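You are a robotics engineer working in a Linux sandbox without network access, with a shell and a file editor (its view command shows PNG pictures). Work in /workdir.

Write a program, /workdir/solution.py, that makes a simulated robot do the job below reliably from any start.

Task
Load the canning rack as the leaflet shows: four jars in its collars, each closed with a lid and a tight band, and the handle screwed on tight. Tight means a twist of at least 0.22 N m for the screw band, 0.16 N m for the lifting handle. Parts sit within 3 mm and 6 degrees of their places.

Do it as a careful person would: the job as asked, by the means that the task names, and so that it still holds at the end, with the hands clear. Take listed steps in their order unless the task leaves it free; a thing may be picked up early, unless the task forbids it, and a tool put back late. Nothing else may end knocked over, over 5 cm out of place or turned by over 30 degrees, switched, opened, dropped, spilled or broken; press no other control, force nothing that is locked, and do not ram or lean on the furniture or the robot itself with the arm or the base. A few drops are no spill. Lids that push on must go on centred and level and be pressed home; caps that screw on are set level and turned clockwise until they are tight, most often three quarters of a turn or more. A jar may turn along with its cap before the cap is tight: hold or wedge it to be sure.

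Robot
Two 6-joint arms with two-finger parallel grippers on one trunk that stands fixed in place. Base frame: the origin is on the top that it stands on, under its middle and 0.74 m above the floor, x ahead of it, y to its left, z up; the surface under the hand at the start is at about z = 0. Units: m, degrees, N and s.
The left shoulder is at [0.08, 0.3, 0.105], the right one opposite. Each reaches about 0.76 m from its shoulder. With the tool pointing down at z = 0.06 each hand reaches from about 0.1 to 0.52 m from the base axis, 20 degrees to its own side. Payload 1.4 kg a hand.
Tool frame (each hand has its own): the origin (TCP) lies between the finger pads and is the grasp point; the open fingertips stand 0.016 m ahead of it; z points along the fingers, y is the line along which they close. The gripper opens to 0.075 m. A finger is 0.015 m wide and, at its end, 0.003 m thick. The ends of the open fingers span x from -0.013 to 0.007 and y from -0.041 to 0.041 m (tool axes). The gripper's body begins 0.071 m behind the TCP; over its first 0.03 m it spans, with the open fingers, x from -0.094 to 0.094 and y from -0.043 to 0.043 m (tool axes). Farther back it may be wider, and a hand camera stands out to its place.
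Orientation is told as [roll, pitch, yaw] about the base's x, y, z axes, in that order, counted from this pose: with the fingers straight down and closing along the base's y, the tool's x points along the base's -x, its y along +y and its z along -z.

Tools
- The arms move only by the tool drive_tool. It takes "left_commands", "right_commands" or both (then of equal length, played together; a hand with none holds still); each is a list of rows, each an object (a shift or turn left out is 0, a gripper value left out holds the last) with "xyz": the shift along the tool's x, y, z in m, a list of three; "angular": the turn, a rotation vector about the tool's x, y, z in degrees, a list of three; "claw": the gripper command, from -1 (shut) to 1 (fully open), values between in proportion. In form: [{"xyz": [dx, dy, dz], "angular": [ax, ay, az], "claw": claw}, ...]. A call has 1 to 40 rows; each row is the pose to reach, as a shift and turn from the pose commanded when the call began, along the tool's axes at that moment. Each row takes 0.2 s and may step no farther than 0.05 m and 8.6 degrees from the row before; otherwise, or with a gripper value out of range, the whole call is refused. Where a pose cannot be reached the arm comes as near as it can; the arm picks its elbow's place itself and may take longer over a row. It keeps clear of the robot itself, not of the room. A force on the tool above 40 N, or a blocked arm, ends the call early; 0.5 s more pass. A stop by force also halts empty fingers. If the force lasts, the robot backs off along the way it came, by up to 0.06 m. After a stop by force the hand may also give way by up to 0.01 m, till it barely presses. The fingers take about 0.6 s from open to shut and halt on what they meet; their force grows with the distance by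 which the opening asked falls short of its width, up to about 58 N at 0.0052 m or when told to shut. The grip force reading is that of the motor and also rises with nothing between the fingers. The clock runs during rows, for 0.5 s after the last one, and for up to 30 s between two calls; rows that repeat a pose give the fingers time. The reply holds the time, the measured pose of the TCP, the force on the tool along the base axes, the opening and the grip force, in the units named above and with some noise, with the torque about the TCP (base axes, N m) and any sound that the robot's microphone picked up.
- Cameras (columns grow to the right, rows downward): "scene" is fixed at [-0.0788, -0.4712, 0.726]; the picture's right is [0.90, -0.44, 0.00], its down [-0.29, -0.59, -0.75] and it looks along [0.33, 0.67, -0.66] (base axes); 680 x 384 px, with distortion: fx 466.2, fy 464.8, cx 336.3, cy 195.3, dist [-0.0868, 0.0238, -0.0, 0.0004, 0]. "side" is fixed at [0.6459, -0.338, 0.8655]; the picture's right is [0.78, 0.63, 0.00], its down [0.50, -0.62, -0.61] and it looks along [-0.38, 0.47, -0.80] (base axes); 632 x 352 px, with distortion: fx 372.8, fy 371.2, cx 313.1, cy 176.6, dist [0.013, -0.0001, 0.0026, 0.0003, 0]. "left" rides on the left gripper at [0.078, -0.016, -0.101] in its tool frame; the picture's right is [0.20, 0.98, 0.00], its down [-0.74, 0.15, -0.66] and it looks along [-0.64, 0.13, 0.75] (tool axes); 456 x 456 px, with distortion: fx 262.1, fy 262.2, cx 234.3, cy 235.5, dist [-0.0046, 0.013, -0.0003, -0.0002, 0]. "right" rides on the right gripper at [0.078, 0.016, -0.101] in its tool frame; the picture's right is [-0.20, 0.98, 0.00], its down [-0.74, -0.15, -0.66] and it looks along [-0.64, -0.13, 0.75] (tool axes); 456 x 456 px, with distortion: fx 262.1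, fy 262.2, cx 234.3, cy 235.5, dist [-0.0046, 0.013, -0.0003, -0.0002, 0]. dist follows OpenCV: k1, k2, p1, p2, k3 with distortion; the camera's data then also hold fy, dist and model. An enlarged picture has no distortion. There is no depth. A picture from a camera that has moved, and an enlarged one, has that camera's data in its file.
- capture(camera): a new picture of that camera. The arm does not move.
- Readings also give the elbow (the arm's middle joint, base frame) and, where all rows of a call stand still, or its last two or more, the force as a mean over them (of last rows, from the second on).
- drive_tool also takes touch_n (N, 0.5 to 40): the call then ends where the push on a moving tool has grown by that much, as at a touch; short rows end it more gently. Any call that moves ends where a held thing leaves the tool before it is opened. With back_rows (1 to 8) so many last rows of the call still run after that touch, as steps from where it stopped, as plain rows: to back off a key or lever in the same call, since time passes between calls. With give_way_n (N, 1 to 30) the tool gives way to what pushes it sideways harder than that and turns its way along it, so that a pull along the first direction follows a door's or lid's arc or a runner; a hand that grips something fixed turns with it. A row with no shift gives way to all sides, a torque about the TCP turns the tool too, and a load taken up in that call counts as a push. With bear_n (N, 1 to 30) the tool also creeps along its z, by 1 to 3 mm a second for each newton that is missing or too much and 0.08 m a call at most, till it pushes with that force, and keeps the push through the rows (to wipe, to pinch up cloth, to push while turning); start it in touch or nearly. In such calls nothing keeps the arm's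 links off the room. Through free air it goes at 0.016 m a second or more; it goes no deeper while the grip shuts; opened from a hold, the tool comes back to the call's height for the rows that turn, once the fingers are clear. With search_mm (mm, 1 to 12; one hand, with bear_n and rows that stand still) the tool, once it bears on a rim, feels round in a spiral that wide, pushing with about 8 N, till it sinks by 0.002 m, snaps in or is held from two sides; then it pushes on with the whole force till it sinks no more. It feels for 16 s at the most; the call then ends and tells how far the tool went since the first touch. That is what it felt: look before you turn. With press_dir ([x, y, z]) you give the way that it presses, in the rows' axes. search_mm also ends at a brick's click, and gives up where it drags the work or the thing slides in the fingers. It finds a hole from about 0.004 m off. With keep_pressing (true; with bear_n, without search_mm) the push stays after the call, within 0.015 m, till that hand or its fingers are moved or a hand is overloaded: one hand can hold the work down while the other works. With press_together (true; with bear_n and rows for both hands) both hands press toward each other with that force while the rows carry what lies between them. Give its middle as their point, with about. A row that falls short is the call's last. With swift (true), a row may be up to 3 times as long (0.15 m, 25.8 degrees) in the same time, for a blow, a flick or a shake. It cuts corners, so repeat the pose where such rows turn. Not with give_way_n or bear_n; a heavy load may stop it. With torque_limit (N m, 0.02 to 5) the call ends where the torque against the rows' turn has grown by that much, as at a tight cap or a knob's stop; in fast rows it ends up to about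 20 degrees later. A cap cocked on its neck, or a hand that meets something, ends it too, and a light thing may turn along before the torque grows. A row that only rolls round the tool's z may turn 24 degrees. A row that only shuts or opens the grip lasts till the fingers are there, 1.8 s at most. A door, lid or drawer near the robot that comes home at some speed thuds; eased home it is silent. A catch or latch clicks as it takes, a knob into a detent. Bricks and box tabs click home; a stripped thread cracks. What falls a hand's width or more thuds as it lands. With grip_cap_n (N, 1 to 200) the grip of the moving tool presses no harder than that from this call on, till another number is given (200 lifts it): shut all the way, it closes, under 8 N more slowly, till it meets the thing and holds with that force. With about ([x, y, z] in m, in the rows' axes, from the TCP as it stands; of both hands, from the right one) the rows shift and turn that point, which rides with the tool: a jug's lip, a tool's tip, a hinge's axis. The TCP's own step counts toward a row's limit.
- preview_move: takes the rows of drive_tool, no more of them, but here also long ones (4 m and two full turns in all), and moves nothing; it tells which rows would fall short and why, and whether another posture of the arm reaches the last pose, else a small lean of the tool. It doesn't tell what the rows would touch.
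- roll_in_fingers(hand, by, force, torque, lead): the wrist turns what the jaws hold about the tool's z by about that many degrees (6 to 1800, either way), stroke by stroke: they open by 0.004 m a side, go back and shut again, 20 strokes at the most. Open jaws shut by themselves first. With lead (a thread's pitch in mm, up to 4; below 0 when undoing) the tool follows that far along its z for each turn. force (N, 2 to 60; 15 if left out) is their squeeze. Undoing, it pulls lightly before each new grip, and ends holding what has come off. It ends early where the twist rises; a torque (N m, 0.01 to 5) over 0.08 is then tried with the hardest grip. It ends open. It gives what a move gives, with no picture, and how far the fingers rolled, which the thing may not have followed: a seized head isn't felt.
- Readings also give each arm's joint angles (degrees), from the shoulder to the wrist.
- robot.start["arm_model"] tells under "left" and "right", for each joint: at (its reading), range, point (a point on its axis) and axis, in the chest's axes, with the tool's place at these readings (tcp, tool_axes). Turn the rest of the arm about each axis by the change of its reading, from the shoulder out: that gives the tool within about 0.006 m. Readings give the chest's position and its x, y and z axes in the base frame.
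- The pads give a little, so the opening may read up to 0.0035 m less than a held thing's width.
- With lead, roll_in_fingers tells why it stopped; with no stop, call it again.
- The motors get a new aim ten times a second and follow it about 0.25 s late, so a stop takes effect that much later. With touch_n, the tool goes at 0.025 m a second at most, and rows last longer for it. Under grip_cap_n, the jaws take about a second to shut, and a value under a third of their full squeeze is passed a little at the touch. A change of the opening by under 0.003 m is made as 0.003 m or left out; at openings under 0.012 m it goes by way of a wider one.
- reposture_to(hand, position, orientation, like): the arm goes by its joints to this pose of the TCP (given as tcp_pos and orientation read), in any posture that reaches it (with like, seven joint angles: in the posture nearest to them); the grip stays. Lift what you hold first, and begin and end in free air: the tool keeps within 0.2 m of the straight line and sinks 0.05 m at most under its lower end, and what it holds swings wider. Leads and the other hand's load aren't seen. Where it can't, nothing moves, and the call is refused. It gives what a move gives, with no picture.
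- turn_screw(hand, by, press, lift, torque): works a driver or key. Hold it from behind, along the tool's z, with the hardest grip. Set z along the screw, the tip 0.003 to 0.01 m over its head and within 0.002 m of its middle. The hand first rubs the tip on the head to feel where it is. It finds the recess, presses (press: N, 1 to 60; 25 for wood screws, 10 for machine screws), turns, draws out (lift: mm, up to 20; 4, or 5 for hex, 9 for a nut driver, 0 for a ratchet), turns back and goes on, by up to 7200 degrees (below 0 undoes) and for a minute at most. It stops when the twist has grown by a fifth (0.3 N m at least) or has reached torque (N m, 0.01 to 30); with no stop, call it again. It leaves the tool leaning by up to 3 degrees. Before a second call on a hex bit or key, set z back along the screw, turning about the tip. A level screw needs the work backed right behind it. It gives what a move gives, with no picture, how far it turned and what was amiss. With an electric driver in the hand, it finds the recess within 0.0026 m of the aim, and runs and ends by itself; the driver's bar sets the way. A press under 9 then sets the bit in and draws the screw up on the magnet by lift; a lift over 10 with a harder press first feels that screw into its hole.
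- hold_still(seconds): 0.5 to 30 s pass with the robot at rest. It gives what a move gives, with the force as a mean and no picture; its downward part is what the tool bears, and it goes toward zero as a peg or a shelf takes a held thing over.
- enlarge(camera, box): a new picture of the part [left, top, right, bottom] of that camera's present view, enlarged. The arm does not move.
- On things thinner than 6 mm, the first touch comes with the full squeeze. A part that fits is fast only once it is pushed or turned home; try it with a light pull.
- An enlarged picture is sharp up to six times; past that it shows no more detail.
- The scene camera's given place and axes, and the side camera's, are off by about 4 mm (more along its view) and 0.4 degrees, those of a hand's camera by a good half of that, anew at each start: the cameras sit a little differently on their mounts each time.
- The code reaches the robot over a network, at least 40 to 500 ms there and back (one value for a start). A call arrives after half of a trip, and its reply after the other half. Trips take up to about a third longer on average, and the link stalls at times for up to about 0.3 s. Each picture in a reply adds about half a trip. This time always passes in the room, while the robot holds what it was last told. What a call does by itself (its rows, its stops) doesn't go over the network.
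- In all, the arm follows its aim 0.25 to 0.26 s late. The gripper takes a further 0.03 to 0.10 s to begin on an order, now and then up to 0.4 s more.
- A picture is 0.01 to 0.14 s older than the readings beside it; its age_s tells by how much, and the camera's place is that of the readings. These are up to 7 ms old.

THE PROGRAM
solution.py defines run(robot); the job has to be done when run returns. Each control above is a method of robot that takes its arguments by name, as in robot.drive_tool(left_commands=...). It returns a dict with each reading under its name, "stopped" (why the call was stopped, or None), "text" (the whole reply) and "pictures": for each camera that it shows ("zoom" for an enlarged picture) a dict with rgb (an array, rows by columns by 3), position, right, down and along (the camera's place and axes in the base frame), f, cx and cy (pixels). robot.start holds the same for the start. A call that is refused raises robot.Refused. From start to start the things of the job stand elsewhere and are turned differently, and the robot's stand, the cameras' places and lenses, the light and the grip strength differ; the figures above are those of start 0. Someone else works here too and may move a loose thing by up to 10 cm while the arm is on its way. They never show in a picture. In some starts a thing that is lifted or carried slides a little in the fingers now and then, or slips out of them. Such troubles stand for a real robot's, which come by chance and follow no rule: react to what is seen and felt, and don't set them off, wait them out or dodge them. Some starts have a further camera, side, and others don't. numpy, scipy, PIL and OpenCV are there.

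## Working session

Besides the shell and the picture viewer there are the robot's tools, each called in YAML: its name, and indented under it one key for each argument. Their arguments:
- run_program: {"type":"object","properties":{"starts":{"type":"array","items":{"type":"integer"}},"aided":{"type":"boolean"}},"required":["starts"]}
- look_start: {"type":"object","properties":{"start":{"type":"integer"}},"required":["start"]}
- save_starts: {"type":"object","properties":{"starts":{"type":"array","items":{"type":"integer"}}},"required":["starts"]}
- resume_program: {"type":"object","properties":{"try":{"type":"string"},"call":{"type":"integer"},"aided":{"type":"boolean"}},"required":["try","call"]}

Start 0 reads:
time_s: 0.0
left_tcp_pos: [0.399, 0.2977, 0.1213]
left_orientation: [-0.1, -0.2, 0.1]
left_contact_force: [-0.1, -0.2, -0.4]
left_moment: [-0.02, 0.0, 0.01]
left_gripper_width: 0.0751
left_grasp_force: 0.0
left_joint angles: [0.3, 24.7, 0.0, 75.2, 79.8, 89.9, 0.4]
left_elbow: [0.1898, 0.299, 0.345]
right_tcp_pos: [0.3986, -0.2972, 0.131]
right_orientation: [0.4, -0.2, -0.2]
right_contact_force: [0.1, -0.1, -0.5]
right_moment: [-0.04, 0.02, -0.03]
right_gripper_width: 0.0751
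right_grasp_force: 0.0
right_joint angles: [0.2, 24.8, 0.0, 72.8, 82.1, 89.6, 0.4]
right_elbow: [0.191, -0.2989, 0.3449]
chest position: [0.0002, -0.0001, 0.1049]
chest axes: [[1.0, 0.0, 0.0], [0.0, 1.0, 0.0], [0.0, 0.0, 1.0]]
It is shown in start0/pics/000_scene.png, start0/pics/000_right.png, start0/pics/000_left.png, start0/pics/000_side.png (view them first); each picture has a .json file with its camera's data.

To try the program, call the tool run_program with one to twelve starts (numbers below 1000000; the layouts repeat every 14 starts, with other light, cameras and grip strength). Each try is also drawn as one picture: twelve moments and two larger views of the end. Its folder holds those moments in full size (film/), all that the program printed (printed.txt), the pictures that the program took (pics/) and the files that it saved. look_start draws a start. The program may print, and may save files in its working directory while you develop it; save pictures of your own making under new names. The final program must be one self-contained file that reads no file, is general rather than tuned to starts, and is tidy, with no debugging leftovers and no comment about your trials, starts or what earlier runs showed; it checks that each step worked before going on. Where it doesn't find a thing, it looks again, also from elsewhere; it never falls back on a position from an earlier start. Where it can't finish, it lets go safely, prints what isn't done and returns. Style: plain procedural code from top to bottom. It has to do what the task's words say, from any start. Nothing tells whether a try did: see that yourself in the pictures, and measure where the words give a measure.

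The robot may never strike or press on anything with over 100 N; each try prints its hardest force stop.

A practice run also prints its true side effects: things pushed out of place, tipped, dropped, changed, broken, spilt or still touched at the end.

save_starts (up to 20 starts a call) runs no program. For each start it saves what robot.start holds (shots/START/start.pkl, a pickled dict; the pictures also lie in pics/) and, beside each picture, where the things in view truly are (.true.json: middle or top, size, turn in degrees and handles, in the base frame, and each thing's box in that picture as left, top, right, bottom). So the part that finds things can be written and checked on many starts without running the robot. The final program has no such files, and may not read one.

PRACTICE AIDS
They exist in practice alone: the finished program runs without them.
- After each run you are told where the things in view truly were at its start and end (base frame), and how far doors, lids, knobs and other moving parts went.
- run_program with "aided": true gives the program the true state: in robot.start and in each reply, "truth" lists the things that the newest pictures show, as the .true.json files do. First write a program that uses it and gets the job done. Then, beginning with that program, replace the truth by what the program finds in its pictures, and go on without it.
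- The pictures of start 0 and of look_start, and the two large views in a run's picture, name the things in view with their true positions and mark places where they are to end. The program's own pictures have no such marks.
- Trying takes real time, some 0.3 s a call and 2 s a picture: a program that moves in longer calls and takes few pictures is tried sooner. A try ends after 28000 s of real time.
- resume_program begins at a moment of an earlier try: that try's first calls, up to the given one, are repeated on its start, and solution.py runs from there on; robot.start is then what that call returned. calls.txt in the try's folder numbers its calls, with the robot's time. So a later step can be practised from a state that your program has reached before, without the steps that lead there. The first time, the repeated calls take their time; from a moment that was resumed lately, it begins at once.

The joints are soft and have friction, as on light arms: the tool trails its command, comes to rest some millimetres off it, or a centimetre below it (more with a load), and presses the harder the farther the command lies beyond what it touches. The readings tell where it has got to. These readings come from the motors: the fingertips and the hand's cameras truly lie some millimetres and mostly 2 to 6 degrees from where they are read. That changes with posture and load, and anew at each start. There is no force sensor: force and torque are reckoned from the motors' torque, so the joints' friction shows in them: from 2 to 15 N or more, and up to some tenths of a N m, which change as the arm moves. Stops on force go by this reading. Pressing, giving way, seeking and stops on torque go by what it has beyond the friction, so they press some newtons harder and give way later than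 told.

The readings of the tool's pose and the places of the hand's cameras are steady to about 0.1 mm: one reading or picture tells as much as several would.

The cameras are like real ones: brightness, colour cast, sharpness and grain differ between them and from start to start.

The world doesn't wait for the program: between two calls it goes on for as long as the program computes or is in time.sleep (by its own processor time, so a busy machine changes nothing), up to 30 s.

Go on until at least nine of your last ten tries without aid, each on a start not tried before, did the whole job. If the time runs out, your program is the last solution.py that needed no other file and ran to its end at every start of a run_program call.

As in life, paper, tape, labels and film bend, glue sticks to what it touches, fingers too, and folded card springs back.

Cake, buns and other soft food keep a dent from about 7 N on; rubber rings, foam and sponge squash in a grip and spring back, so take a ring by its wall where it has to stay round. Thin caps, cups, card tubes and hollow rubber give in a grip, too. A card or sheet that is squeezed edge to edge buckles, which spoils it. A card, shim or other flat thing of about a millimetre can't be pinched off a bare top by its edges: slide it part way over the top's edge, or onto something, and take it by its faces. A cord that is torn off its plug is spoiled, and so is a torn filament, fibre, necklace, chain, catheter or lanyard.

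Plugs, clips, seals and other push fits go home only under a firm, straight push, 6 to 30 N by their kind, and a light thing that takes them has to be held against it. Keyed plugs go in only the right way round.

```bash
cd /workdir; ls -laR . | head -60; nproc; free -g; python3 -c "import cv2, scipy, numpy; print(cv2.__version__, scipy.__version__, numpy.__version__)"; python3 --version
```

```text
.:
total 16
drwxr-xr-x  4 agent agent 4096 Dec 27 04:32 .
drwxr-xr-x 22 root  root  4096 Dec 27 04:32 ..
drwxr-xr-x  2 agent agent 4096 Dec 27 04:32 pics
drwxr-xr-x  3 agent agent 4096 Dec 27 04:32 start0

./pics:
total 8
drwxr-xr-x 2 agent agent 4096 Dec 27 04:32 .
drwxr-xr-x 4 agent agent 4096 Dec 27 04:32 ..

./start0:
total 12
drwxr-xr-x 3 agent agent 4096 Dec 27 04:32 .
drwxr-xr-x 4 agent agent 4096 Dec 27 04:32 ..
drwxr-xr-x 2 agent agent 4096 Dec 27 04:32 pics

./start0/pics:
total 1240
drwxr-xr-x 2 agent agent   4096 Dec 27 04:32 .
drwxr-xr-x 3 agent agent   4096 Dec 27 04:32 ..
-rw-r--r-- 1 agent agent    277 Jan  1  1970 000_left.json
-rw-r--r-- 1 agent agent 297081 Jan  1  1970 000_left.png
-rw-r--r-- 1 agent agent    275 Jan  1  1970 000_right.json
-rw-r--r-- 1 agent agent 247572 Jan  1  1970 000_right.png
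-rw-r--r-- 1 agent agent    275 Jan  1  1970 000_scene.json
-rw-r--r-- 1 agent agent 351576 Jan  1  1970 000_scene.png
-rw-r--r-- 1 agent agent    274 Jan  1  1970 000_side.json
-rw-r--r-- 1 agent agent 340766 Jan  1  1970 000_side.png
2
               total        used        free      shared  buff/cache   available
Mem:               3           0           3           0           0           3
Swap:              0           0           0
4.12.0 1.16.1 2.3.5
Python 3.13.15
```

View /workdir/start0/pics/000_scene.png

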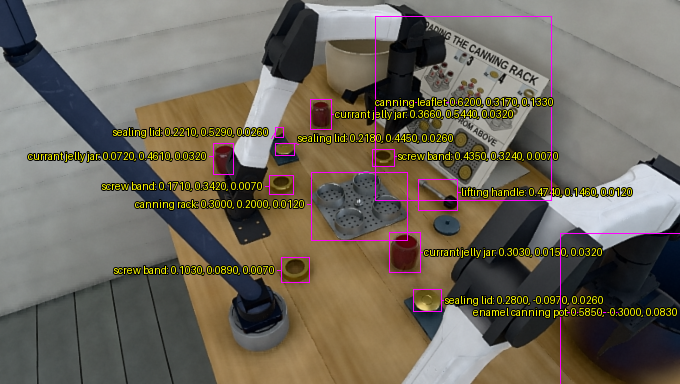

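View /workdir/start0/pics/000_right.png

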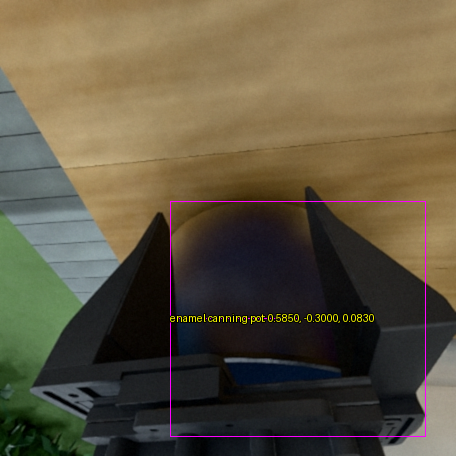

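View /workdir/start0/pics/000_left.png

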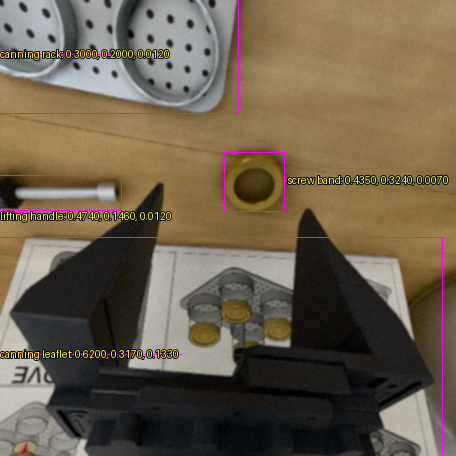

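View /workdir/start0/pics/000_side.png

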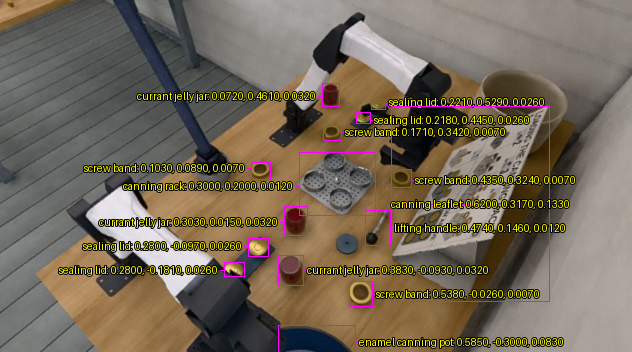

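save_starts:
  starts: [0,1,2,3,4,5,6,7,8,9,10,11,12,13]

```text
shots/0: start.pkl, pics/000_scene.true.json, pics/000_right.true.json, pics/000_left.true.json, pics/000_side.true.json
shots/1: start.pkl, pics/000_scene.true.json, pics/000_right.true.json, pics/000_left.true.json, pics/000_side.true.json
shots/2: start.pkl, pics/000_scene.true.json, pics/000_right.true.json, pics/000_left.true.json, pics/000_side.true.json
shots/3: start.pkl, pics/000_scene.true.json, pics/000_right.true.json, pics/000_left.true.json, pics/000_side.true.json
shots/4: start.pkl, pics/000_scene.true.json, pics/000_right.true.json, pics/000_left.true.json, pics/000_side.true.json
shots/5: start.pkl, pics/000_scene.true.json, pics/000_right.true.json, pics/000_left.true.json, pics/000_side.true.json
shots/6: start.pkl, pics/000_scene.true.json, pics/000_right.true.json, pics/000_left.true.json, pics/000_side.true.json
shots/7: start.pkl, pics/000_scene.true.json, pics/000_right.true.json, pics/000_left.true.json, pics/000_side.true.json
shots/8: start.pkl, pics/000_scene.true.json, pics/000_right.true.json, pics/000_left.true.json, pics/000_side.true.json
shots/9: start.pkl, pics/000_scene.true.json, pics/000_right.true.json, pics/000_left.true.json, pics/000_side.true.json
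shots/10: start.pkl, pics/000_scene.true.json, pics/000_right.true.json, pics/000_left.true.json, pics/000_side.true.json
shots/11: start.pkl, pics/000_scene.true.json, pics/000_right.true.json, pics/000_left.true.json, pics/000_side.true.json
shots/12: start.pkl, pics/000_scene.true.json, pics/000_right.true.json, pics/000_left.true.json, pics/000_side.true.json
shots/13: start.pkl, pics/000_scene.true.json, pics/000_right.true.json, pics/000_left.true.json, pics/000_side.true.json
```

```bash
cd /workdir; cat start0/pics/*.json; ls -R shots | head -40
```

```text
{"position": [0.3203, 0.2815, 0.2215], "right": [-0.2053, 0.9787, -0.0032], "down": [0.7356, 0.1565, 0.659], "along": [0.6455, 0.1329, -0.7521], "f": 262.1, "cx": 234.3, "cy": 235.5, "fy": 262.2, "dist": [-0.0046, 0.013, -0.0003, -0.0002, 0], "model": "radial", "age_s": 0.026}{"position": [0.321, -0.2815, 0.2317], "right": [0.206, 0.9786, 0.007], "down": [0.736, -0.1596, 0.6578], "along": [0.6449, -0.1303, -0.7532], "f": 262.1, "cx": 234.3, "cy": 235.5, "fy": 262.2, "dist": [-0.0046, 0.013, -0.0003, -0.0002, 0], "model": "radial", "age_s": 0.016}{"position": [-0.0788, -0.4712, 0.726], "right": [0.8971, -0.4418, 0.0], "down": [-0.2928, -0.5946, -0.7488], "along": [0.3308, 0.6718, -0.6628], "f": 466.2, "cx": 336.3, "cy": 195.3, "fy": 464.8, "dist": [-0.0868, 0.0238, -0.0, 0.0004, 0], "model": "radial", "age_s": 0.027}{"position": [0.6459, -0.338, 0.8655], "right": [0.7755, 0.6313, 0.0], "down": [0.5024, -0.6172, -0.6055], "along": [-0.3823, 0.4696, -0.7958], "f": 372.8, "cx": 313.1, "cy": 176.6, "fy": 371.2, "dist": [0.013, -0.0001, 0.0026, 0.0003, 0], "model": "radial", "age_s": 0.039}shots:
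0
1
10
11
12
13
2
3
4
5
6
7
8
9

shots/0:
pics
start.pkl

shots/0/pics:
000_left.json
000_left.png
000_left.true.json
000_right.json
000_right.png
000_right.true.json
000_scene.json
000_scene.png
000_scene.true.json
000_side.json
000_side.png
000_side.true.json

shots/1:
pics
start.pkl

shots/1/pics:
000_left.json
```

```bash
cd /workdir; cat shots/0/pics/000_scene.true.json; echo; cat shots/0/pics/000_side.true.json; echo; python3 -c "
import pickle
d=pickle.load(open('shots/0/start.pkl','rb'))
for k,v in d.items():
    if k=='pictures':
        for c,p in v.items(): print(c,{a:(b if a!='rgb' else b.shape) for a,b in p.items()})
    else: print(k,repr(v))
"
```

```text
{"time_s": 0.0, "things": [{"name": "canning rack", "centre": [0.3, 0.2, 0.012], "size": [0.17, 0.17, 0.024], "yaw": -90.0, "tilt": 0, "foot_top_z": [0.0, 0.024], "box": [311, 172, 407, 240]}, {"name": "currant jelly jar", "centre": [0.072, 0.461, 0.032], "size": [0.056, 0.056, 0.064], "yaw": -176.0, "tilt": 0, "foot_top_z": [0.0, 0.064], "box": [213, 143, 233, 174]}, {"name": "sealing lid", "centre": [0.221, 0.529, 0.026], "size": [0.047, 0.047, 0.004], "yaw": -92.0, "tilt": 0, "foot_top_z": [0.024, 0.028], "box": [275, 127, 283, 137]}, {"name": "currant jelly jar", "centre": [0.366, 0.544, 0.032], "size": [0.056, 0.056, 0.064], "yaw": 24.0, "tilt": 0, "foot_top_z": [0.0, 0.064], "box": [310, 99, 331, 129]}, {"name": "sealing lid", "centre": [0.218, 0.445, 0.026], "size": [0.047, 0.047, 0.004], "yaw": -92.0, "tilt": 0, "foot_top_z": [0.024, 0.028], "box": [275, 143, 294, 155]}, {"name": "currant jelly jar", "centre": [0.303, 0.015, 0.032], "size": [0.056, 0.056, 0.064], "yaw": -83.0, "tilt": 0, "foot_top_z": [0.0, 0.064], "box": [389, 232, 420, 272]}, {"name": "sealing lid", "centre": [0.28, -0.097, 0.026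], "size": [0.047, 0.047, 0.004], "yaw": -90.0, "tilt": 0, "foot_top_z": [0.024, 0.028], "box": [413, 289, 441, 311]}, {"name": "currant jelly jar", "centre": [0.383, -0.093, 0.032], "size": [0.056, 0.056, 0.064], "yaw": -93.0, "tilt": 0, "foot_top_z": [0.0, 0.064]}, {"name": "sealing lid", "centre": [0.28, -0.181, 0.026], "size": [0.047, 0.047, 0.004], "yaw": -90.0, "tilt": 0, "foot_top_z": [0.024, 0.028]}, {"name": "lifting handle", "centre": [0.474, 0.146, 0.012], "size": [0.03, 0.03, 0.11], "yaw": 7.0, "tilt": 86, "foot_top_z": [-0.011, 0.036], "box": [418, 179, 457, 210]}, {"name": "screw band", "centre": [0.435, 0.324, 0.007], "size": [0.054, 0.054, 0.014], "yaw": 177.0, "tilt": 0, "foot_top_z": [0.0, 0.014], "box": [372, 149, 394, 166]}, {"name": "screw band", "centre": [0.171, 0.342, 0.007], "size": [0.054, 0.054, 0.014], "yaw": 177.0, "tilt": 0, "foot_top_z": [0.0, 0.014], "box": [269, 175, 293, 194]}, {"name": "screw band", "centre": [0.103, 0.089, 0.007], "size": [0.054, 0.054, 0.014], "yaw": 105.0, "tilt": 0, "foot_top_z": [0.0, 0.014], "box": [281, 257, 309, 282]}, {"name": "screw band", "centre": [0.538, -0.026, 0.007], "size": [0.054, 0.054, 0.014], "yaw": 17.0, "tilt": 0, "foot_top_z": [0.0, 0.014]}, {"name": "enamel canning pot", "centre": [0.585, -0.3, 0.083], "size": [0.248, 0.242, 0.165], "yaw": -90.0, "tilt": 0, "foot_top_z": [0.0, 0.165], "box": [560, 233, 689, 394]}, {"name": "canning leaflet", "centre": [0.62, 0.317, 0.133], "size": [0.42, 0.193, 0.265], "yaw": -84.0, "tilt": 0, "foot_top_z": [0.0, 0.265], "box": [375, 16, 551, 200]}]}
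{"time_s": 0.0, "things": [{"name": "canning rack", "centre": [0.3, 0.2, 0.012], "size": [0.17, 0.17, 0.024], "yaw": -90.0, "tilt": 0, "foot_top_z": [0.0, 0.024], "box": [299, 152, 375, 215]}, {"name": "currant jelly jar", "centre": [0.072, 0.461, 0.032], "size": [0.056, 0.056, 0.064], "yaw": -176.0, "tilt": 0, "foot_top_z": [0.0, 0.064], "box": [322, 83, 339, 106]}, {"name": "sealing lid", "centre": [0.221, 0.529, 0.026], "size": [0.047, 0.047, 0.004], "yaw": -92.0, "tilt": 0, "foot_top_z": [0.024, 0.028], "box": [371, 99, 385, 109]}, {"name": "currant jelly jar", "centre": [0.366, 0.544, 0.032], "size": [0.056, 0.056, 0.064], "yaw": 24.0, "tilt": 0, "foot_top_z": [0.0, 0.064]}, {"name": "sealing lid", "centre": [0.218, 0.445, 0.026], "size": [0.047, 0.047, 0.004], "yaw": -92.0, "tilt": 0, "foot_top_z": [0.024, 0.028], "box": [356, 112, 370, 123]}, {"name": "currant jelly jar", "centre": [0.303, 0.015, 0.032], "size": [0.056, 0.056, 0.064], "yaw": -83.0, "tilt": 0, "foot_top_z": [0.0, 0.064], "box": [284, 206, 307, 235]}, {"name": "sealing lid", "centre": [0.28, -0.097, 0.026], "size": [0.047, 0.047, 0.004], "yaw": -90.0, "tilt": 0, "foot_top_z": [0.024, 0.028], "box": [248, 238, 268, 256]}, {"name": "currant jelly jar", "centre": [0.383, -0.093, 0.032], "size": [0.056, 0.056, 0.064], "yaw": -93.0, "tilt": 0, "foot_top_z": [0.0, 0.064], "box": [278, 255, 303, 285]}, {"name": "sealing lid", "centre": [0.28, -0.181, 0.026], "size": [0.047, 0.047, 0.004], "yaw": -90.0, "tilt": 0, "foot_top_z": [0.024, 0.028], "box": [224, 262, 244, 276]}, {"name": "lifting handle", "centre": [0.474, 0.146, 0.012], "size": [0.03, 0.03, 0.11], "yaw": 7.0, "tilt": 86, "foot_top_z": [-0.011, 0.036], "box": [365, 210, 390, 245]}, {"name": "screw band", "centre": [0.435, 0.324, 0.007], "size": [0.054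, 0.054, 0.014], "yaw": 177.0, "tilt": 0, "foot_top_z": [0.0, 0.014], "box": [391, 169, 411, 187]}, {"name": "screw band", "centre": [0.171, 0.342, 0.007], "size": [0.054, 0.054, 0.014], "yaw": 177.0, "tilt": 0, "foot_top_z": [0.0, 0.014], "box": [323, 125, 341, 140]}, {"name": "screw band", "centre": [0.103, 0.089, 0.007], "size": [0.054, 0.054, 0.014], "yaw": 105.0, "tilt": 0, "foot_top_z": [0.0, 0.014], "box": [251, 162, 270, 179]}, {"name": "screw band", "centre": [0.538, -0.026, 0.007], "size": [0.054, 0.054, 0.014], "yaw": 17.0, "tilt": 0, "foot_top_z": [0.0, 0.014], "box": [349, 281, 372, 306]}, {"name": "enamel canning pot", "centre": [0.585, -0.3, 0.083], "size": [0.248, 0.242, 0.165], "yaw": -90.0, "tilt": 0, "foot_top_z": [0.0, 0.165], "box": [278, 325, 355, 355]}, {"name": "canning leaflet", "centre": [0.62, 0.317, 0.133], "size": [0.42, 0.193, 0.265], "yaw": -84.0, "tilt": 0, "foot_top_z": [0.0, 0.265], "box": [391, 106, 549, 301]}]}
stopped None
text 'time_s: 0.0\nleft_tcp_pos: [0.399, 0.2977, 0.1213]\nleft_orientation: [-0.1, -0.2, 0.1]\nleft_contact_force: [-0.1, -0.2, -0.4]\nleft_moment: [-0.02, 0.0, 0.01]\nleft_gripper_width: 0.0751\nleft_grasp_force: 0.0\nleft_joint angles: [0.3, 24.7, 0.0, 75.2, 79.8, 89.9, 0.4]\nleft_elbow: [0.1898, 0.299, 0.345]\nright_tcp_pos: [0.3986, -0.2972, 0.131]\nright_orientation: [0.4, -0.2, -0.2]\nright_contact_force: [0.1, -0.1, -0.5]\nright_moment: [-0.04, 0.02, -0.03]\nright_gripper_width: 0.0751\nright_grasp_force: 0.0\nright_joint angles: [0.2, 24.8, 0.0, 72.8, 82.1, 89.6, 0.4]\nright_elbow: [0.191, -0.2989, 0.3449]\nchest position: [0.0002, -0.0001, 0.1049]\nchest axes: [[1.0, 0.0, 0.0], [0.0, 1.0, 0.0], [0.0, 0.0, 1.0]]'
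time_s 0.0
left_tcp_pos [0.399, 0.2977, 0.1213]
left_orientation [-0.1, -0.2, 0.1]
left_contact_force [-0.1, -0.2, -0.4]
left_moment [-0.02, 0.0, 0.01]
left_gripper_width 0.0751
left_grasp_force 0.0
left_joint angles [0.3, 24.7, 0.0, 75.2, 79.8, 89.9, 0.4]
left_elbow [0.1898, 0.299, 0.345]
right_tcp_pos [0.3986, -0.2972, 0.131]
right_orientation [0.4, -0.2, -0.2]
right_contact_force [0.1, -0.1, -0.5]
right_moment [-0.04, 0.02, -0.03]
right_gripper_width 0.0751
right_grasp_force 0.0
right_joint angles [0.2, 24.8, 0.0, 72.8, 82.1, 89.6, 0.4]
right_elbow [0.191, -0.2989, 0.3449]
chest position [0.0002, -0.0001, 0.1049]
chest axes [[1.0, 0.0, 0.0], [0.0, 1.0, 0.0], [0.0, 0.0, 1.0]]
scene {'position': array([-0.0788, -0.4712,  0.726 ]), 'right': array([ 0.8971, -0.4418,  0.    ]), 'down': array([-0.2928, -0.5946, -0.7488]), 'along': array([ 0.3308,  0.6718, -0.6628]), 'f': 466.2, 'cx': 336.3, 'cy': 195.3, 'fy': 464.8, 'dist': array([-0.0868,  0.0238, -0.    ,  0.0004,  0.    ]), 'model': 'radial', 'age_s': 0.027, 'rgb': (384, 680, 3)}
right {'position': array([ 0.321 , -0.2815,  0.2317]), 'right': array([0.206 , 0.9786, 0.007 ]), 'down': array([ 0.736 , -0.1596,  0.6578]), 'along': array([ 0.6449, -0.1303, -0.7532]), 'f': 262.1, 'cx': 234.3, 'cy': 235.5, 'fy': 262.2, 'dist': array([-0.0046,  0.013 , -0.0003, -0.0002,  0.    ]), 'model': 'radial', 'age_s': 0.016, 'rgb': (456, 456, 3)}
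left {'position': array([0.3203, 0.2815, 0.2215]), 'right': array([-0.2053,  0.9787, -0.0032]), 'down': array([0.7356, 0.1565, 0.659 ]), 'along': array([ 0.6455,  0.1329, -0.7521]), 'f': 262.1, 'cx': 234.3, 'cy': 235.5, 'fy': 262.2, 'dist': array([-0.0046,  0.013 , -0.0003, -0.0002,  0.    ]), 'model': 'radial', 'age_s': 0.026, 'rgb': (456, 456, 3)}
side {'position': array([ 0.6459, -0.338 ,  0.8655]), 'right': array([0.7755, 0.6313, 0.    ]), 'down': array([ 0.5024, -0.6172, -0.6055]), 'along': array([-0.3823,  0.4696, -0.7958]), 'f': 372.8, 'cx': 313.1, 'cy': 176.6, 'fy': 371.2, 'dist': array([ 0.013 , -0.0001,  0.0026,  0.0003,  0.    ]), 'model': 'radial', 'age_s': 0.039, 'rgb': (352, 632, 3)}
arm_model {'left': {'at': [0.26, 24.7, 0.0, 75.22, 79.84, 89.86, 0.39], 'range': [[-148.0, 173.0], [-88.0, 118.0], [0.0, 0.0], [2.0, 175.0], [-88.0, 88.0], [2.0, 178.0], [-118.0, 118.0]], 'point': [[0.06, 0.3, -0.0409], [0.08, 0.2999, 0.0], [0.08, 0.2999, 0.0], [0.1903, 0.2994, 0.2399], [0.442, 0.2983, 0.2568], [0.4818, 0.2981, 0.1829], [0.4425, 0.2982, 0.1475]], 'axis': [[0.0, 0.0, -1.0], [0.0045, 1.0, 0.0], [0.0, 0.0, 0.0], [0.0045, 1.0, 0.0], [0.0045, 1.0, 0.0], [1.0, -0.0045, 0.0041], [-0.0041, 0.0025, 1.0]], 'slides': [False, False, False, False, False, False, False], 'tcp': [0.399, 0.2978, 0.0163], 'tool_axes': [[-1.0, -0.0023, -0.0041], [-0.0023, 1.0, -0.0025], [0.0041, -0.0025, -1.0]]}, 'right': {'at': [0.22, 24.85, 0.0, 72.84, 82.14, 89.61, 0.41], 'range': [[-148.0, 173.0], [-88.0, 118.0], [0.0, 0.0], [2.0, 175.0], [-88.0, 88.0], [2.0, 178.0], [-118.0, 118.0]], 'point': [[0.06, -0.3, -0.0409], [0.08, -0.2999, 0.0], [0.08, -0.2999, 0.0], [0.1909, -0.2995, 0.2396], [0.4417, -0.2985, 0.2663], [0.4815, -0.2984, 0.1924], [0.4421, -0.2983, 0.157]], 'axis': [[0.0, 0.0, 1.0],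 [-0.0038, 1.0, 0.0], [0.0, 0.0, 0.0], [-0.0038, 1.0, 0.0], [-0.0038, 1.0, 0.0], [-1.0, -0.0038, -0.003], [0.003, 0.0068, -1.0]], 'slides': [False, False, False, False, False, False, False], 'tcp': [0.3985, -0.2973, 0.0259], 'tool_axes': [[-1.0, 0.0035, -0.003], [0.0034, 1.0, 0.0068], [0.003, 0.0068, -1.0]]}}
```

```bash
cd /workdir; mkdir -p tmp; python3 -c "
import cv2, numpy as np
for name,rng in (('a',range(0,6)),('b',range(6,12)),('c',range(12,14))):
    ims=[]
    for i in rng:
        im=cv2.imread(f'shots/{i}/pics/000_scene.png'); print(i,im.shape)
        im=cv2.resize(im,(680,384)); cv2.putText(im,str(i),(5,25),0,1,(0,255,255),2); ims.append(im)
    rows=[np.hstack(ims[j:j+2]) for j in range(0,len(ims),2)]
    cv2.imwrite(f'tmp/m_{name}.png',np.vstack(rows))
"
```

```text
0 (384, 680, 3)
1 (384, 680, 3)
2 (384, 680, 3)
3 (384, 680, 3)
4 (384, 680, 3)
5 (384, 680, 3)
6 (384, 680, 3)
7 (384, 680, 3)
8 (384, 680, 3)
9 (384, 680, 3)
10 (384, 680, 3)
11 (384, 680, 3)
12 (384, 680, 3)
13 (384, 680, 3)
```

View /workdir/tmp/m_a.png

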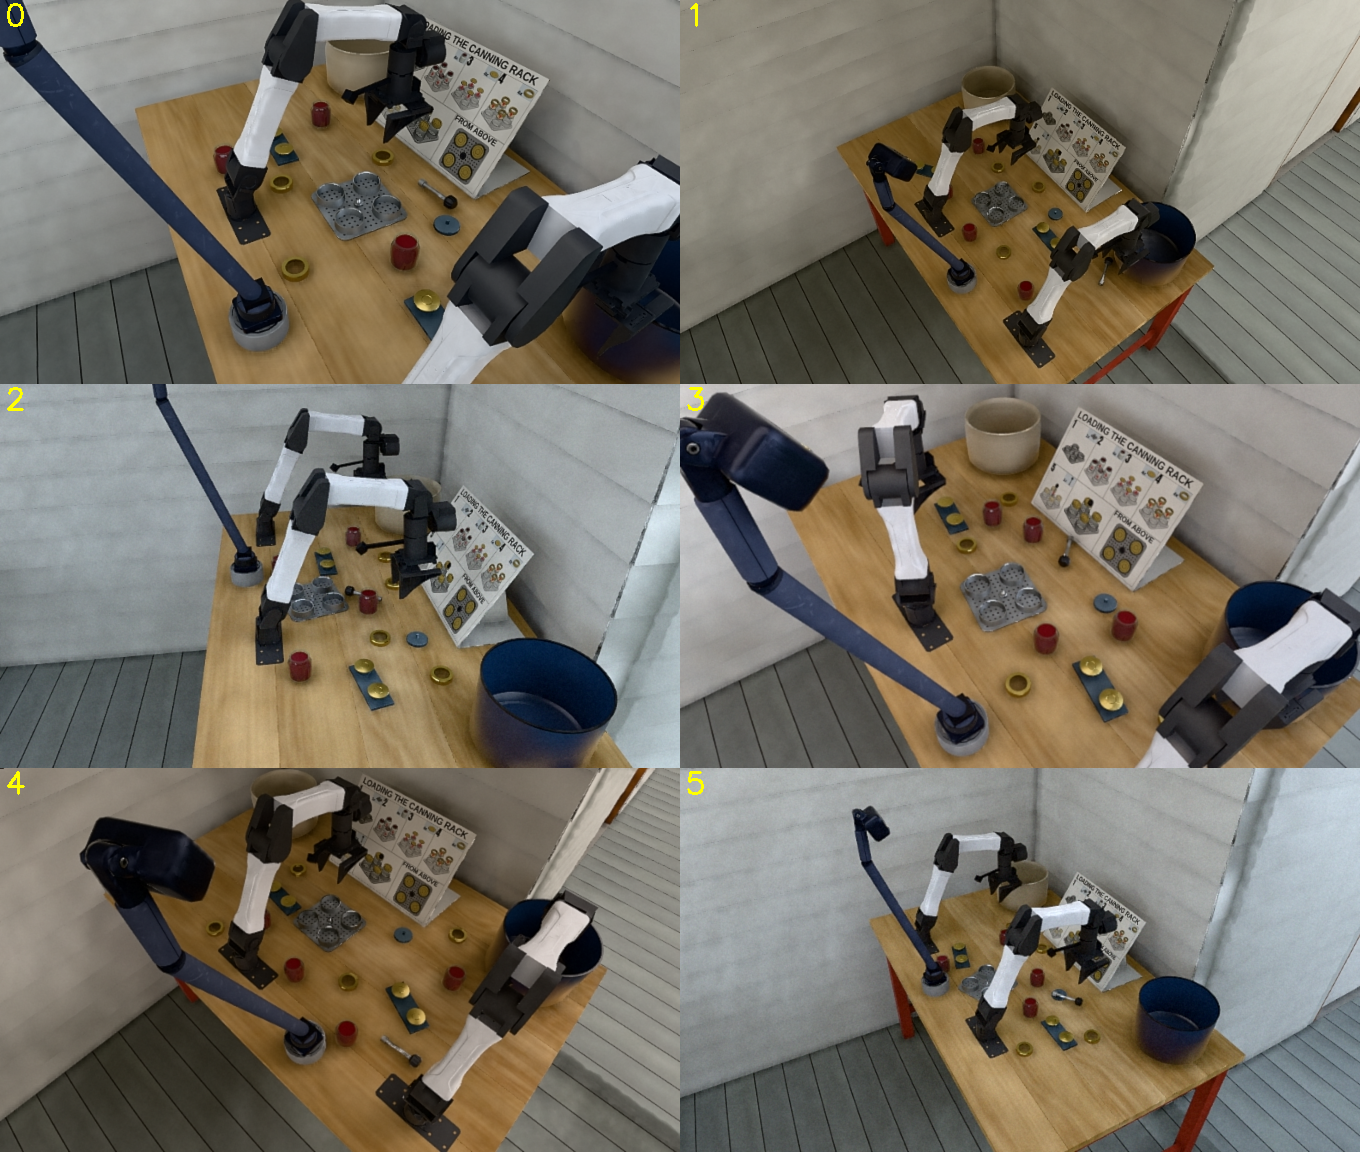

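View /workdir/tmp/m_b.png

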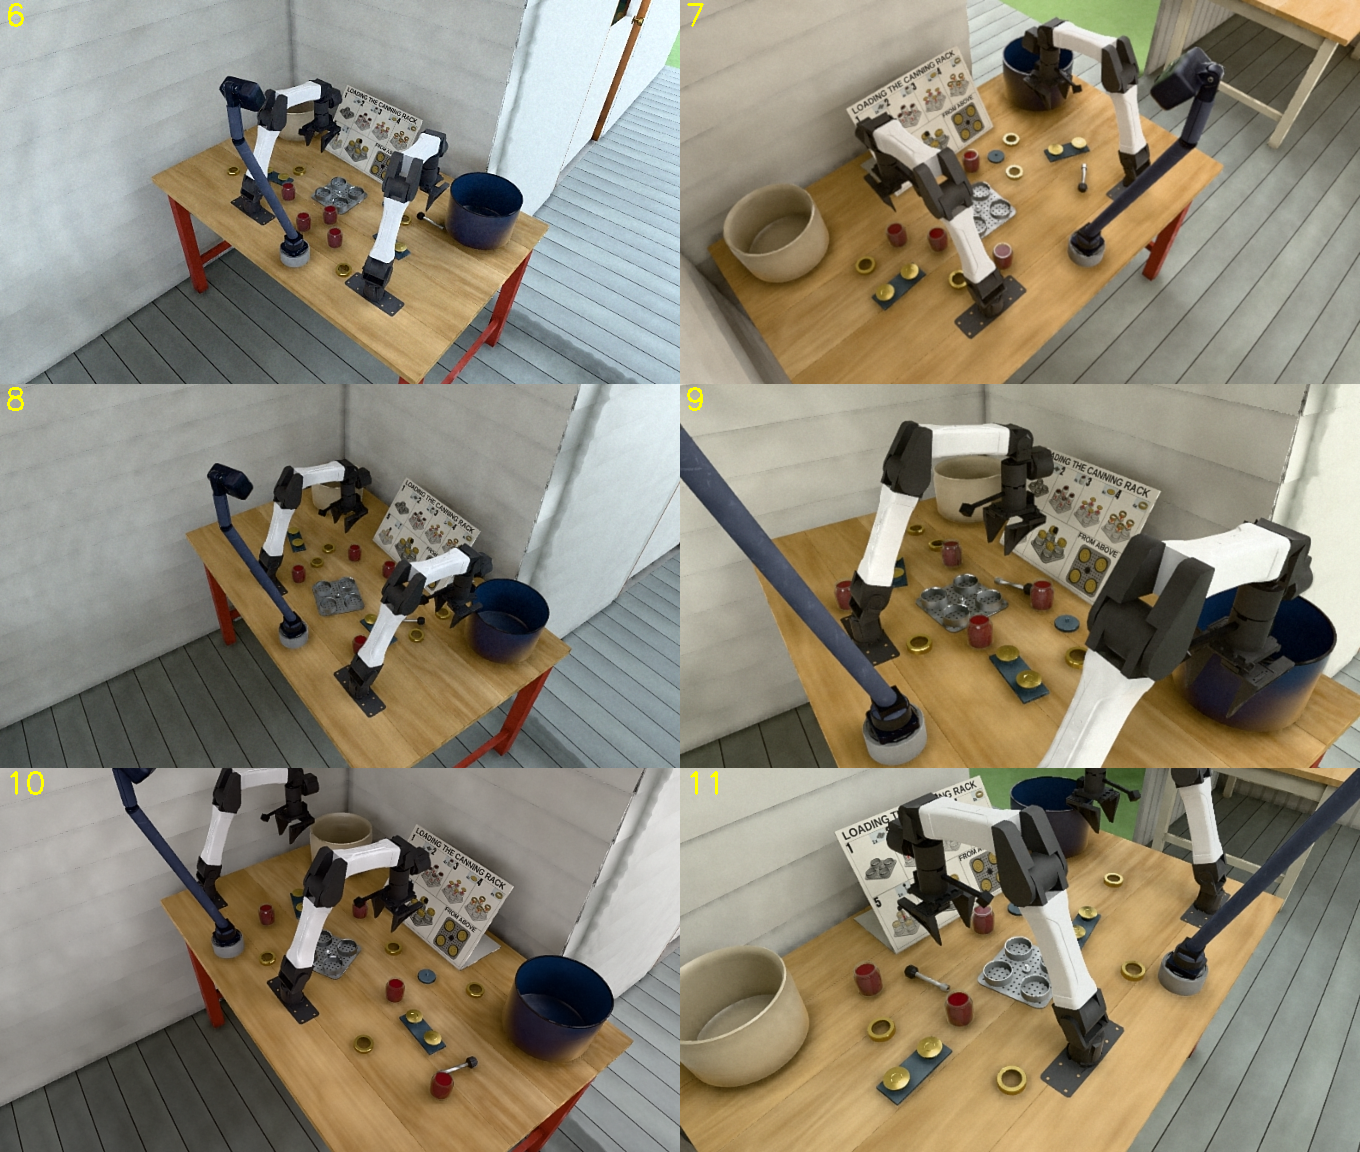

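```bash
cd /workdir; python3 -c "
import json,pickle,glob
for i in range(14):
    d=pickle.load(open(f'shots/{i}/start.pkl','rb'))
    t=json.load(open(f'shots/{i}/pics/000_scene.true.json'))
    print('---',i,list(d['pictures']), d['pictures']['scene']['position'], d['pictures']['side']['position'] if 'side' in d['pictures'] else None, d['left_tcp_pos'],d['right_tcp_pos'],d['chest position'], d['arm_model']['left']['point'][0], d['arm_model']['right']['point'][0])
    import collections
    g=collections.defaultdict(list)
    for x in t['things']:
        g[x['name']].append((x['centre'][0],x['centre'][1],x['centre'][2],int(x['yaw'])))
    for k,v in g.items(): print('  ',k,v)
"
```

```text
--- 0 ['scene', 'right', 'left', 'side'] [-0.0788 -0.4712  0.726 ] [ 0.6459 -0.338   0.8655] [0.399, 0.2977, 0.1213] [0.3986, -0.2972, 0.131] [0.0002, -0.0001, 0.1049] [0.06, 0.3, -0.0409] [0.06, -0.3, -0.0409]
   canning rack [(0.3, 0.2, 0.012, -90)]
   currant jelly jar [(0.072, 0.461, 0.032, -176), (0.366, 0.544, 0.032, 24), (0.303, 0.015, 0.032, -83), (0.383, -0.093, 0.032, -93)]
   sealing lid [(0.221, 0.529, 0.026, -92), (0.218, 0.445, 0.026, -92), (0.28, -0.097, 0.026, -90), (0.28, -0.181, 0.026, -90)]
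   lifting handle [(0.474, 0.146, 0.012, 7)]
   screw band [(0.435, 0.324, 0.007, 177), (0.171, 0.342, 0.007, 177), (0.103, 0.089, 0.007, 105), (0.538, -0.026, 0.007, 17)]
   enamel canning pot [(0.585, -0.3, 0.083, -90)]
   canning leaflet [(0.62, 0.317, 0.133, -84)]
--- 1 ['scene', 'right', 'left', 'side'] [-0.3386 -0.7711  1.4834] [0.6456 0.6419 0.911 ] [0.3989, 0.2983, 0.1261] [0.398, -0.2976, 0.1309] [-0.0, 0.0001, 0.1052] [0.06, 0.3, -0.0409] [0.06, -0.3, -0.0409]
   canning rack [(0.297, 0.204, 0.012, -90)]
   currant jelly jar [(0.152, 0.36, 0.032, -1), (0.39, 0.492, 0.032, 164), (0.146, -0.17, 0.032, -65), (0.122, 0.14, 0.032, -29)]
   sealing lid [(0.134, 0.548, 0.026, -56), (0.181, 0.478, 0.026, -56), (0.353, 0.002, 0.026, -92), (0.35, -0.082, 0.026, -92)]
   lifting handle [(0.42, -0.265, 0.012, -64)]
   screw band [(0.399, 0.36, 0.007, -80), (0.47, 0.179, 0.007, -17), (0.181, 0.009, 0.007, 22), (0.367, -0.195, 0.007, -83)]
   enamel canning pot [(0.589, -0.309, 0.083, -89)]
   canning leaflet [(0.637, 0.185, 0.133, -90)]
--- 2 ['scene', 'right', 'left', 'side'] [ 0.1105 -1.2774  0.8133] [-0.0859 -0.3037  1.0695] [0.3985, 0.2976, 0.1328] [0.3973, -0.2973, 0.1313] [0.0, 0.0, 0.105] [0.06, 0.3, -0.0409] [0.06, -0.3, -0.0409]
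   canning rack [(0.191, -0.145, 0.012, -167)]
   currant jelly jar [(0.104, 0.011, 0.032, -24), (0.361, 0.169, 0.032, 163), (0.339, -0.217, 0.032, 105), (0.132, -0.449, 0.032, 130)]
   sealing lid [(0.25, 0.094, 0.026, -88), (0.252, 0.01, 0.026, -88), (0.281, -0.464, 0.026, -79), (0.298, -0.547, 0.026, -79)]
   lifting handle [(0.337, -0.157, 0.012, -110)]
   screw band [(0.442, -0.103, 0.007, -102), (0.452, 0.056, 0.007, -34), (0.345, -0.348, 0.007, 8), (0.461, -0.503, 0.007, 36)]
   handle stand [(0.44, -0.365, 0.011, -90)]
   stoneware crock [(0.585, 0.3, 0.076, -90)]
--- 3 ['scene', 'right', 'left', 'side'] [-0.1174 -0.3616  0.858 ] [-0.5511 -0.973   1.1241] [0.1585, 0.5396, 0.138] [0.3986, -0.2982, 0.1308] [0.0001, 0.0001, 0.1049] [0.06, 0.3, -0.0409] [0.06, -0.3, -0.0409]
   canning rack [(0.252, 0.244, 0.012, -99)]
   currant jelly jar [(0.379, 0.49, 0.032, 96), (0.433, 0.371, 0.032, 42), (0.251, 0.07, 0.032, -21), (0.416, -0.001, 0.032, 117)]
   sealing lid [(0.298, 0.616, 0.026, -100), (0.284, 0.534, 0.026, -100), (0.289, -0.037, 0.026, -102), (0.272, -0.119, 0.026, -102)]
   lifting handle [(0.471, 0.271, 0.012, 113)]
   screw band [(0.47, 0.543, 0.007, -98), (0.266, 0.442, 0.007, -2), (0.145, 0.022, 0.007, -173), (0.35, -0.217, 0.007, -132)]
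   lid stand [(0.291, 0.575, 0.012, -100)]
   enamel canning pot [(0.585, -0.25, 0.083, -90)]
--- 4 ['scene', 'right', 'left', 'side'] [-0.2073 -0.2968  0.8914] [0.0486 0.6738 0.8914] [0.4, 0.2979, 0.1131] [0.3983, -0.298, 0.1308] [-0.0001, -0.0001, 0.1049] [0.06, 0.3, -0.0409] [0.06, -0.3, -0.0409]
   canning rack [(0.328, 0.231, 0.012, -4)]
   currant jelly jar [(0.124, 0.168, 0.032, 58), (0.183, 0.374, 0.032, 57), (0.083, -0.061, 0.032, 176), (0.398, -0.165, 0.032, 87)]
   sealing lid [(0.3, 0.453, 0.026, -98), (0.288, 0.37, 0.026, -98), (0.273, -0.08, 0.026, -115), (0.238, -0.157, 0.026, -115)]
   lifting handle [(0.146, -0.182, 0.012, 178)]
   screw band [(0.07, 0.466, 0.007, -37), (0.421, 0.467, 0.007, 97), (0.207, 0.044, 0.007, -105), (0.55, -0.085, 0.007, 163)]
   lid stand [(0.294, 0.412, 0.012, -98)]
   enamel canning pot [(0.585, -0.3, 0.083, -90)]
--- 5 ['scene', 'right', 'left', 'side'] [-0.388  -1.3089  1.1723] [-0.2883  0.4897  0.6608] [0.3981, 0.2976, 0.1313] [0.398, -0.2981, 0.1306] [-0.0001, 0.0001, 0.105] [0.06, 0.3, -0.0409] [0.06, -0.3, -0.0409]
   canning rack [(0.175, -0.079, 0.012, 25)]
   currant jelly jar [(0.062, 0.083, 0.032, -6), (0.357, 0.127, 0.032, 105), (0.238, -0.282, 0.032, 121), (0.341, -0.156, 0.032, 92)]
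   sealing lid [(0.165, 0.169, 0.026, -105), (0.143, 0.088, 0.026, -105), (0.275, -0.368, 0.026, -90), (0.275, -0.452, 0.026, -90)]
   lifting handle [(0.388, -0.289, 0.017, 32)]
   screw band [(0.467, 0.02, 0.007, -21), (0.431, 0.214, 0.007, -93), (0.362, -0.478, 0.007, 34), (0.139, -0.419, 0.007, -26)]
   handle stand [(0.378, -0.251, 0.011, -104)]
   lid stand [(0.275, -0.41, 0.012, -90)]
--- 6 ['scene', 'right', 'left', 'side'] [-0.7535 -0.8838  1.2049] [-0.1741 -0.8702  0.9693] [0.3988, 0.2979, 0.1314] [0.3884, -0.2195, 0.131] [-0.0001, -0.0, 0.1051] [0.06, 0.3, -0.0409] [0.06, -0.3, -0.0409]
   canning rack [(0.347, 0.112, 0.012, -89)]
   currant jelly jar [(0.203, 0.251, 0.032, 93), (0.122, 0.082, 0.032, 41), (0.139, -0.058, 0.032, -115), (0.215, 0.038, 0.032, -93)]
   sealing lid [(0.247, 0.426, 0.026, -80), (0.261, 0.343, 0.026, -80), (0.278, -0.165, 0.026, -102), (0.261, -0.247, 0.026, -102)]
   lifting handle [(0.457, -0.243, 0.012, -3)]
   screw band [(0.16, 0.548, 0.007, -120), (0.352, 0.347, 0.007, 60), (0.403, -0.163, 0.007, -52), (0.065, -0.166, 0.007, 0)]
   lid stand [(0.27, -0.206, 0.012, -102)]
   handle stand [(0.44, -0.065, 0.011, -90)]
--- 7 ['scene', 'right', 'left', 'side'] [-0.3834  0.633   1.1387] [-0.1181 -0.9273  1.4429] [0.397, 0.2977, 0.1321] [0.3976, -0.298, 0.131] [0.0, -0.0001, 0.105] [0.06, 0.3, -0.0409] [0.06, -0.3, -0.0409]
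   canning rack [(0.315, 0.121, 0.012, -91)]
   currant jelly jar [(0.3, 0.281, 0.032, -11), (0.391, 0.355, 0.032, 49), (0.133, 0.189, 0.032, 107), (0.46, 0.023, 0.032, -144)]
   sealing lid [(0.267, 0.481, 0.026, -85), (0.274, 0.397, 0.026, -85), (0.316, -0.213, 0.026, -113), (0.283, -0.291, 0.026, -113)]
   lifting handle [(0.179, -0.195, 0.012, -137)]
   screw band [(0.382, 0.471, 0.007, -113), (0.172, 0.313, 0.007, 96), (0.346, -0.058, 0.007, -89), (0.46, -0.152, 0.007, -4)]
   lid stand [(0.299, -0.252, 0.012, -113)]
   enamel canning pot [(0.585, -0.4, 0.083, -90)]
--- 8 ['scene', 'right', 'left', 'side'] [-0.4719 -0.9742  1.289 ] [ 0.5691 -0.3799  0.92  ] [0.3971, 0.2977, 0.1322] [0.3981, -0.2985, 0.1307] [0.0001, -0.0001, 0.105] [0.06, 0.3, -0.0409] [0.06, -0.3, -0.0409]
   canning rack [(0.234, 0.078, 0.012, -111)]
   currant jelly jar [(0.414, 0.221, 0.032, -172), (0.164, 0.241, 0.032, 177), (0.154, -0.176, 0.032, 20), (0.466, 0.064, 0.032, -70)]
   sealing lid [(0.287, 0.495, 0.026, -108), (0.261, 0.415, 0.026, -108), (0.257, -0.099, 0.026, -89), (0.259, -0.183, 0.026, -89)]
   lifting handle [(0.37, -0.17, 0.012, 60)]
   screw band [(0.271, 0.281, 0.007, -109), (0.358, 0.329, 0.007, -5), (0.498, -0.209, 0.007, 125), (0.35, -0.235, 0.007, 131)]
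   enamel canning pot [(0.585, -0.4, 0.083, -90)]
   lid stand [(0.274, 0.455, 0.012, -108)]
--- 9 ['scene', 'right', 'left', 'side'] [-0.1339 -0.555   0.6563] [-0.5457 -1.3472  1.5669] [0.3989, 0.2981, 0.1283] [0.3988, -0.2978, 0.1287] [-0.0001, -0.0002, 0.1051] [0.06, 0.3, -0.0409] [0.06, -0.3, -0.0409]
   canning rack [(0.289, 0.293, 0.012, 96)]
   currant jelly jar [(0.064, 0.44, 0.032, 97), (0.362, 0.475, 0.032, -163), (0.251, 0.144, 0.032, 96), (0.44, 0.177, 0.032, 59)]
   sealing lid [(0.225, 0.556, 0.026, -109), (0.198, 0.476, 0.026, -109), (0.263, 0.057, 0.026, -96), (0.254, -0.027, 0.026, -96)]
   lifting handle [(0.427, 0.272, 0.012, -162)]
   screw band [(0.362, 0.711, 0.007, 137), (0.372, 0.582, 0.007, 122), (0.385, -0.018, 0.007, 129), (0.138, 0.205, 0.007, 33)]
   enamel canning pot [(0.585, -0.25, 0.083, -90)]
   canning leaflet [(0.629, 0.292, 0.133, -89)]
--- 10 ['scene', 'right', 'left', 'side'] [-0.3509 -1.1214  1.0747] [-0.2251 -0.1488  1.4741] [0.3987, 0.2975, 0.1328] [0.3971, -0.298, 0.1315] [-0.0002, 0.0, 0.105] [0.06, 0.3, -0.0409] [0.06, -0.3, -0.0409]
   canning rack [(0.246, -0.21, 0.012, -154)]
   currant jelly jar [(0.448, -0.111, 0.032, -121), (0.167, 0.043, 0.032, 127), (0.308, -0.469, 0.032, 15), (0.205, -0.776, 0.032, 83)]
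   sealing lid [(0.323, 0.091, 0.026, -112), (0.292, 0.013, 0.026, -112), (0.294, -0.571, 0.026, -95), (0.286, -0.654, 0.026, -95)]
   lifting handle [(0.283, -0.756, 0.012, -111)]
   screw band [(0.076, -0.121, 0.007, -116), (0.433, -0.312, 0.007, -27), (0.131, -0.555, 0.007, 111), (0.521, -0.59, 0.007, 15)]
   handle stand [(0.44, -0.465, 0.011, -90)]
   stoneware crock [(0.585, 0.2, 0.076, -90)]
--- 11 ['scene', 'right', 'left', 'side'] [-0.1491  0.7654  0.7235] [-0.1297 -0.4777  0.7235] [0.3988, 0.2981, 0.1242] [0.3987, -0.2982, 0.1311] [0.0003, -0.0001, 0.1051] [0.06, 0.3, -0.0409] [0.06, -0.3, -0.0409]
   canning rack [(0.281, 0.201, 0.012, -80)]
   currant jelly jar [(0.302, 0.391, 0.032, -7), (0.51, 0.457, 0.032, 10), (0.438, -0.075, 0.032, -77), (0.455, 0.152, 0.032, 17)]
   sealing lid [(0.278, 0.575, 0.026, -88), (0.282, 0.491, 0.026, -88), (0.259, 0.04, 0.026, -78), (0.277, -0.042, 0.026, -78)]
   lifting handle [(0.427, 0.366, 0.012, 107)]
   screw band [(0.4, 0.516, 0.007, 71), (0.126, 0.438, 0.007, 164), (0.094, 0.05, 0.007, 121), (0.313, -0.236, 0.007, 160)]
   enamel canning pot [(0.585, -0.3, 0.083, -90)]
   canning leaflet [(0.629, 0.135, 0.133, -95)]
--- 12 ['scene', 'right', 'left', 'side'] [-0.388  -0.7766  0.9491] [ 0.751  -0.8307  0.949 ] [0.3993, 0.2981, 0.1106] [0.3984, -0.2979, 0.1309] [0.0, -0.0001, 0.1051] [0.06, 0.3, -0.0409] [0.06, -0.3, -0.0409]
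   canning rack [(0.166, 0.121, 0.012, -164)]
   currant jelly jar [(0.475, 0.425, 0.032, 6), (0.336, 0.058, 0.032, 158), (0.308, -0.054, 0.032, -125), (0.118, -0.077, 0.032, -108)]
   sealing lid [(0.209, 0.377, 0.026, -75), (0.23, 0.296, 0.026, -75), (0.284, -0.186, 0.026, -85), (0.291, -0.27, 0.026, -85)]
   lifting handle [(0.396, -0.3, 0.012, -19)]
   screw band [(0.447, 0.254, 0.007, 0), (0.335, 0.319, 0.007, -93), (0.42, 0.096, 0.007, -102), (0.201, -0.17, 0.007, 169)]
   lid stand [(0.287, -0.228, 0.012, -85), (0.219, 0.337, 0.012, -75)]
--- 13 ['scene', 'right', 'left', 'side'] [-0.7547 -1.1039  0.9738] [0.1189 0.1631 1.0669] [0.3978, 0.298, 0.1313] [0.3979, -0.2979, 0.1307] [0.0, -0.0, 0.105] [0.06, 0.3, -0.0409] [0.06, -0.3, -0.0409]
   canning rack [(0.286, 0.028, 0.012, -83)]
   currant jelly jar [(0.399, 0.19, 0.032, 34), (0.333, -0.175, 0.032, -171), (0.31, -0.47, 0.032, 0), (0.437, 0.07, 0.032, 55)]
   sealing lid [(0.32, 0.37, 0.026, -61), (0.36, 0.296, 0.026, -61), (0.253, -0.304, 0.026, -90), (0.253, -0.388, 0.026, -90)]
   lifting handle [(0.343, -0.305, 0.013, -106)]
   screw band [(0.517, 0.264, 0.007, -177), (0.138, 0.141, 0.007, 13), (0.099, -0.13, 0.007, 6), (0.452, -0.055, 0.007, -61)]
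   lid stand [(0.34, 0.333, 0.012, -61)]
   handle stand [(0.44, -0.165, 0.011, -90)]
```

```bash
cd /workdir; cat > solution.py <<'EOF'
import numpy as np, cv2, pickle
def run(robot):
    print([a for a in dir(robot) if not a.startswith('_')])
    print(robot.start.get('truth'))
    p=robot.start['pictures']['scene']
    def proj(p,X):
        d=np.array(X)-p['position']; z=d@p['along']
        return p['cx']+p['f']*(d@p['right'])/z, p['cy']+p['f']*(d@p['down'])/z
    r=robot.enlarge(camera='scene',box=[345,15,530,215])
    print(r['text']); print({k:(v if k!='rgb' else v.shape) for k,v in r['pictures']['zoom'].items()})
    r=robot.enlarge(camera='scene',box=[370,35,460,125])
    r=robot.enlarge(camera='scene',box=[430,55,520,145])
    r=robot.enlarge(camera='scene',box=[350,90,440,180])
    r=robot.enlarge(camera='scene',box=[400,120,490,210])
    r=robot.enlarge(camera='scene',box=[275,165,375,255])
    r=robot.enlarge(camera='scene',box=[350,205,470,275])
    r=robot.enlarge(camera='scene',box=[375,260,465,350])
    r=robot.enlarge(camera='scene',box=[340,130,410,200])
    r=robot.enlarge(camera='scene',box=[310,275,370,325])
    r=robot.capture(camera='left'); print(r)
EOF
```

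```text
(no output)
```

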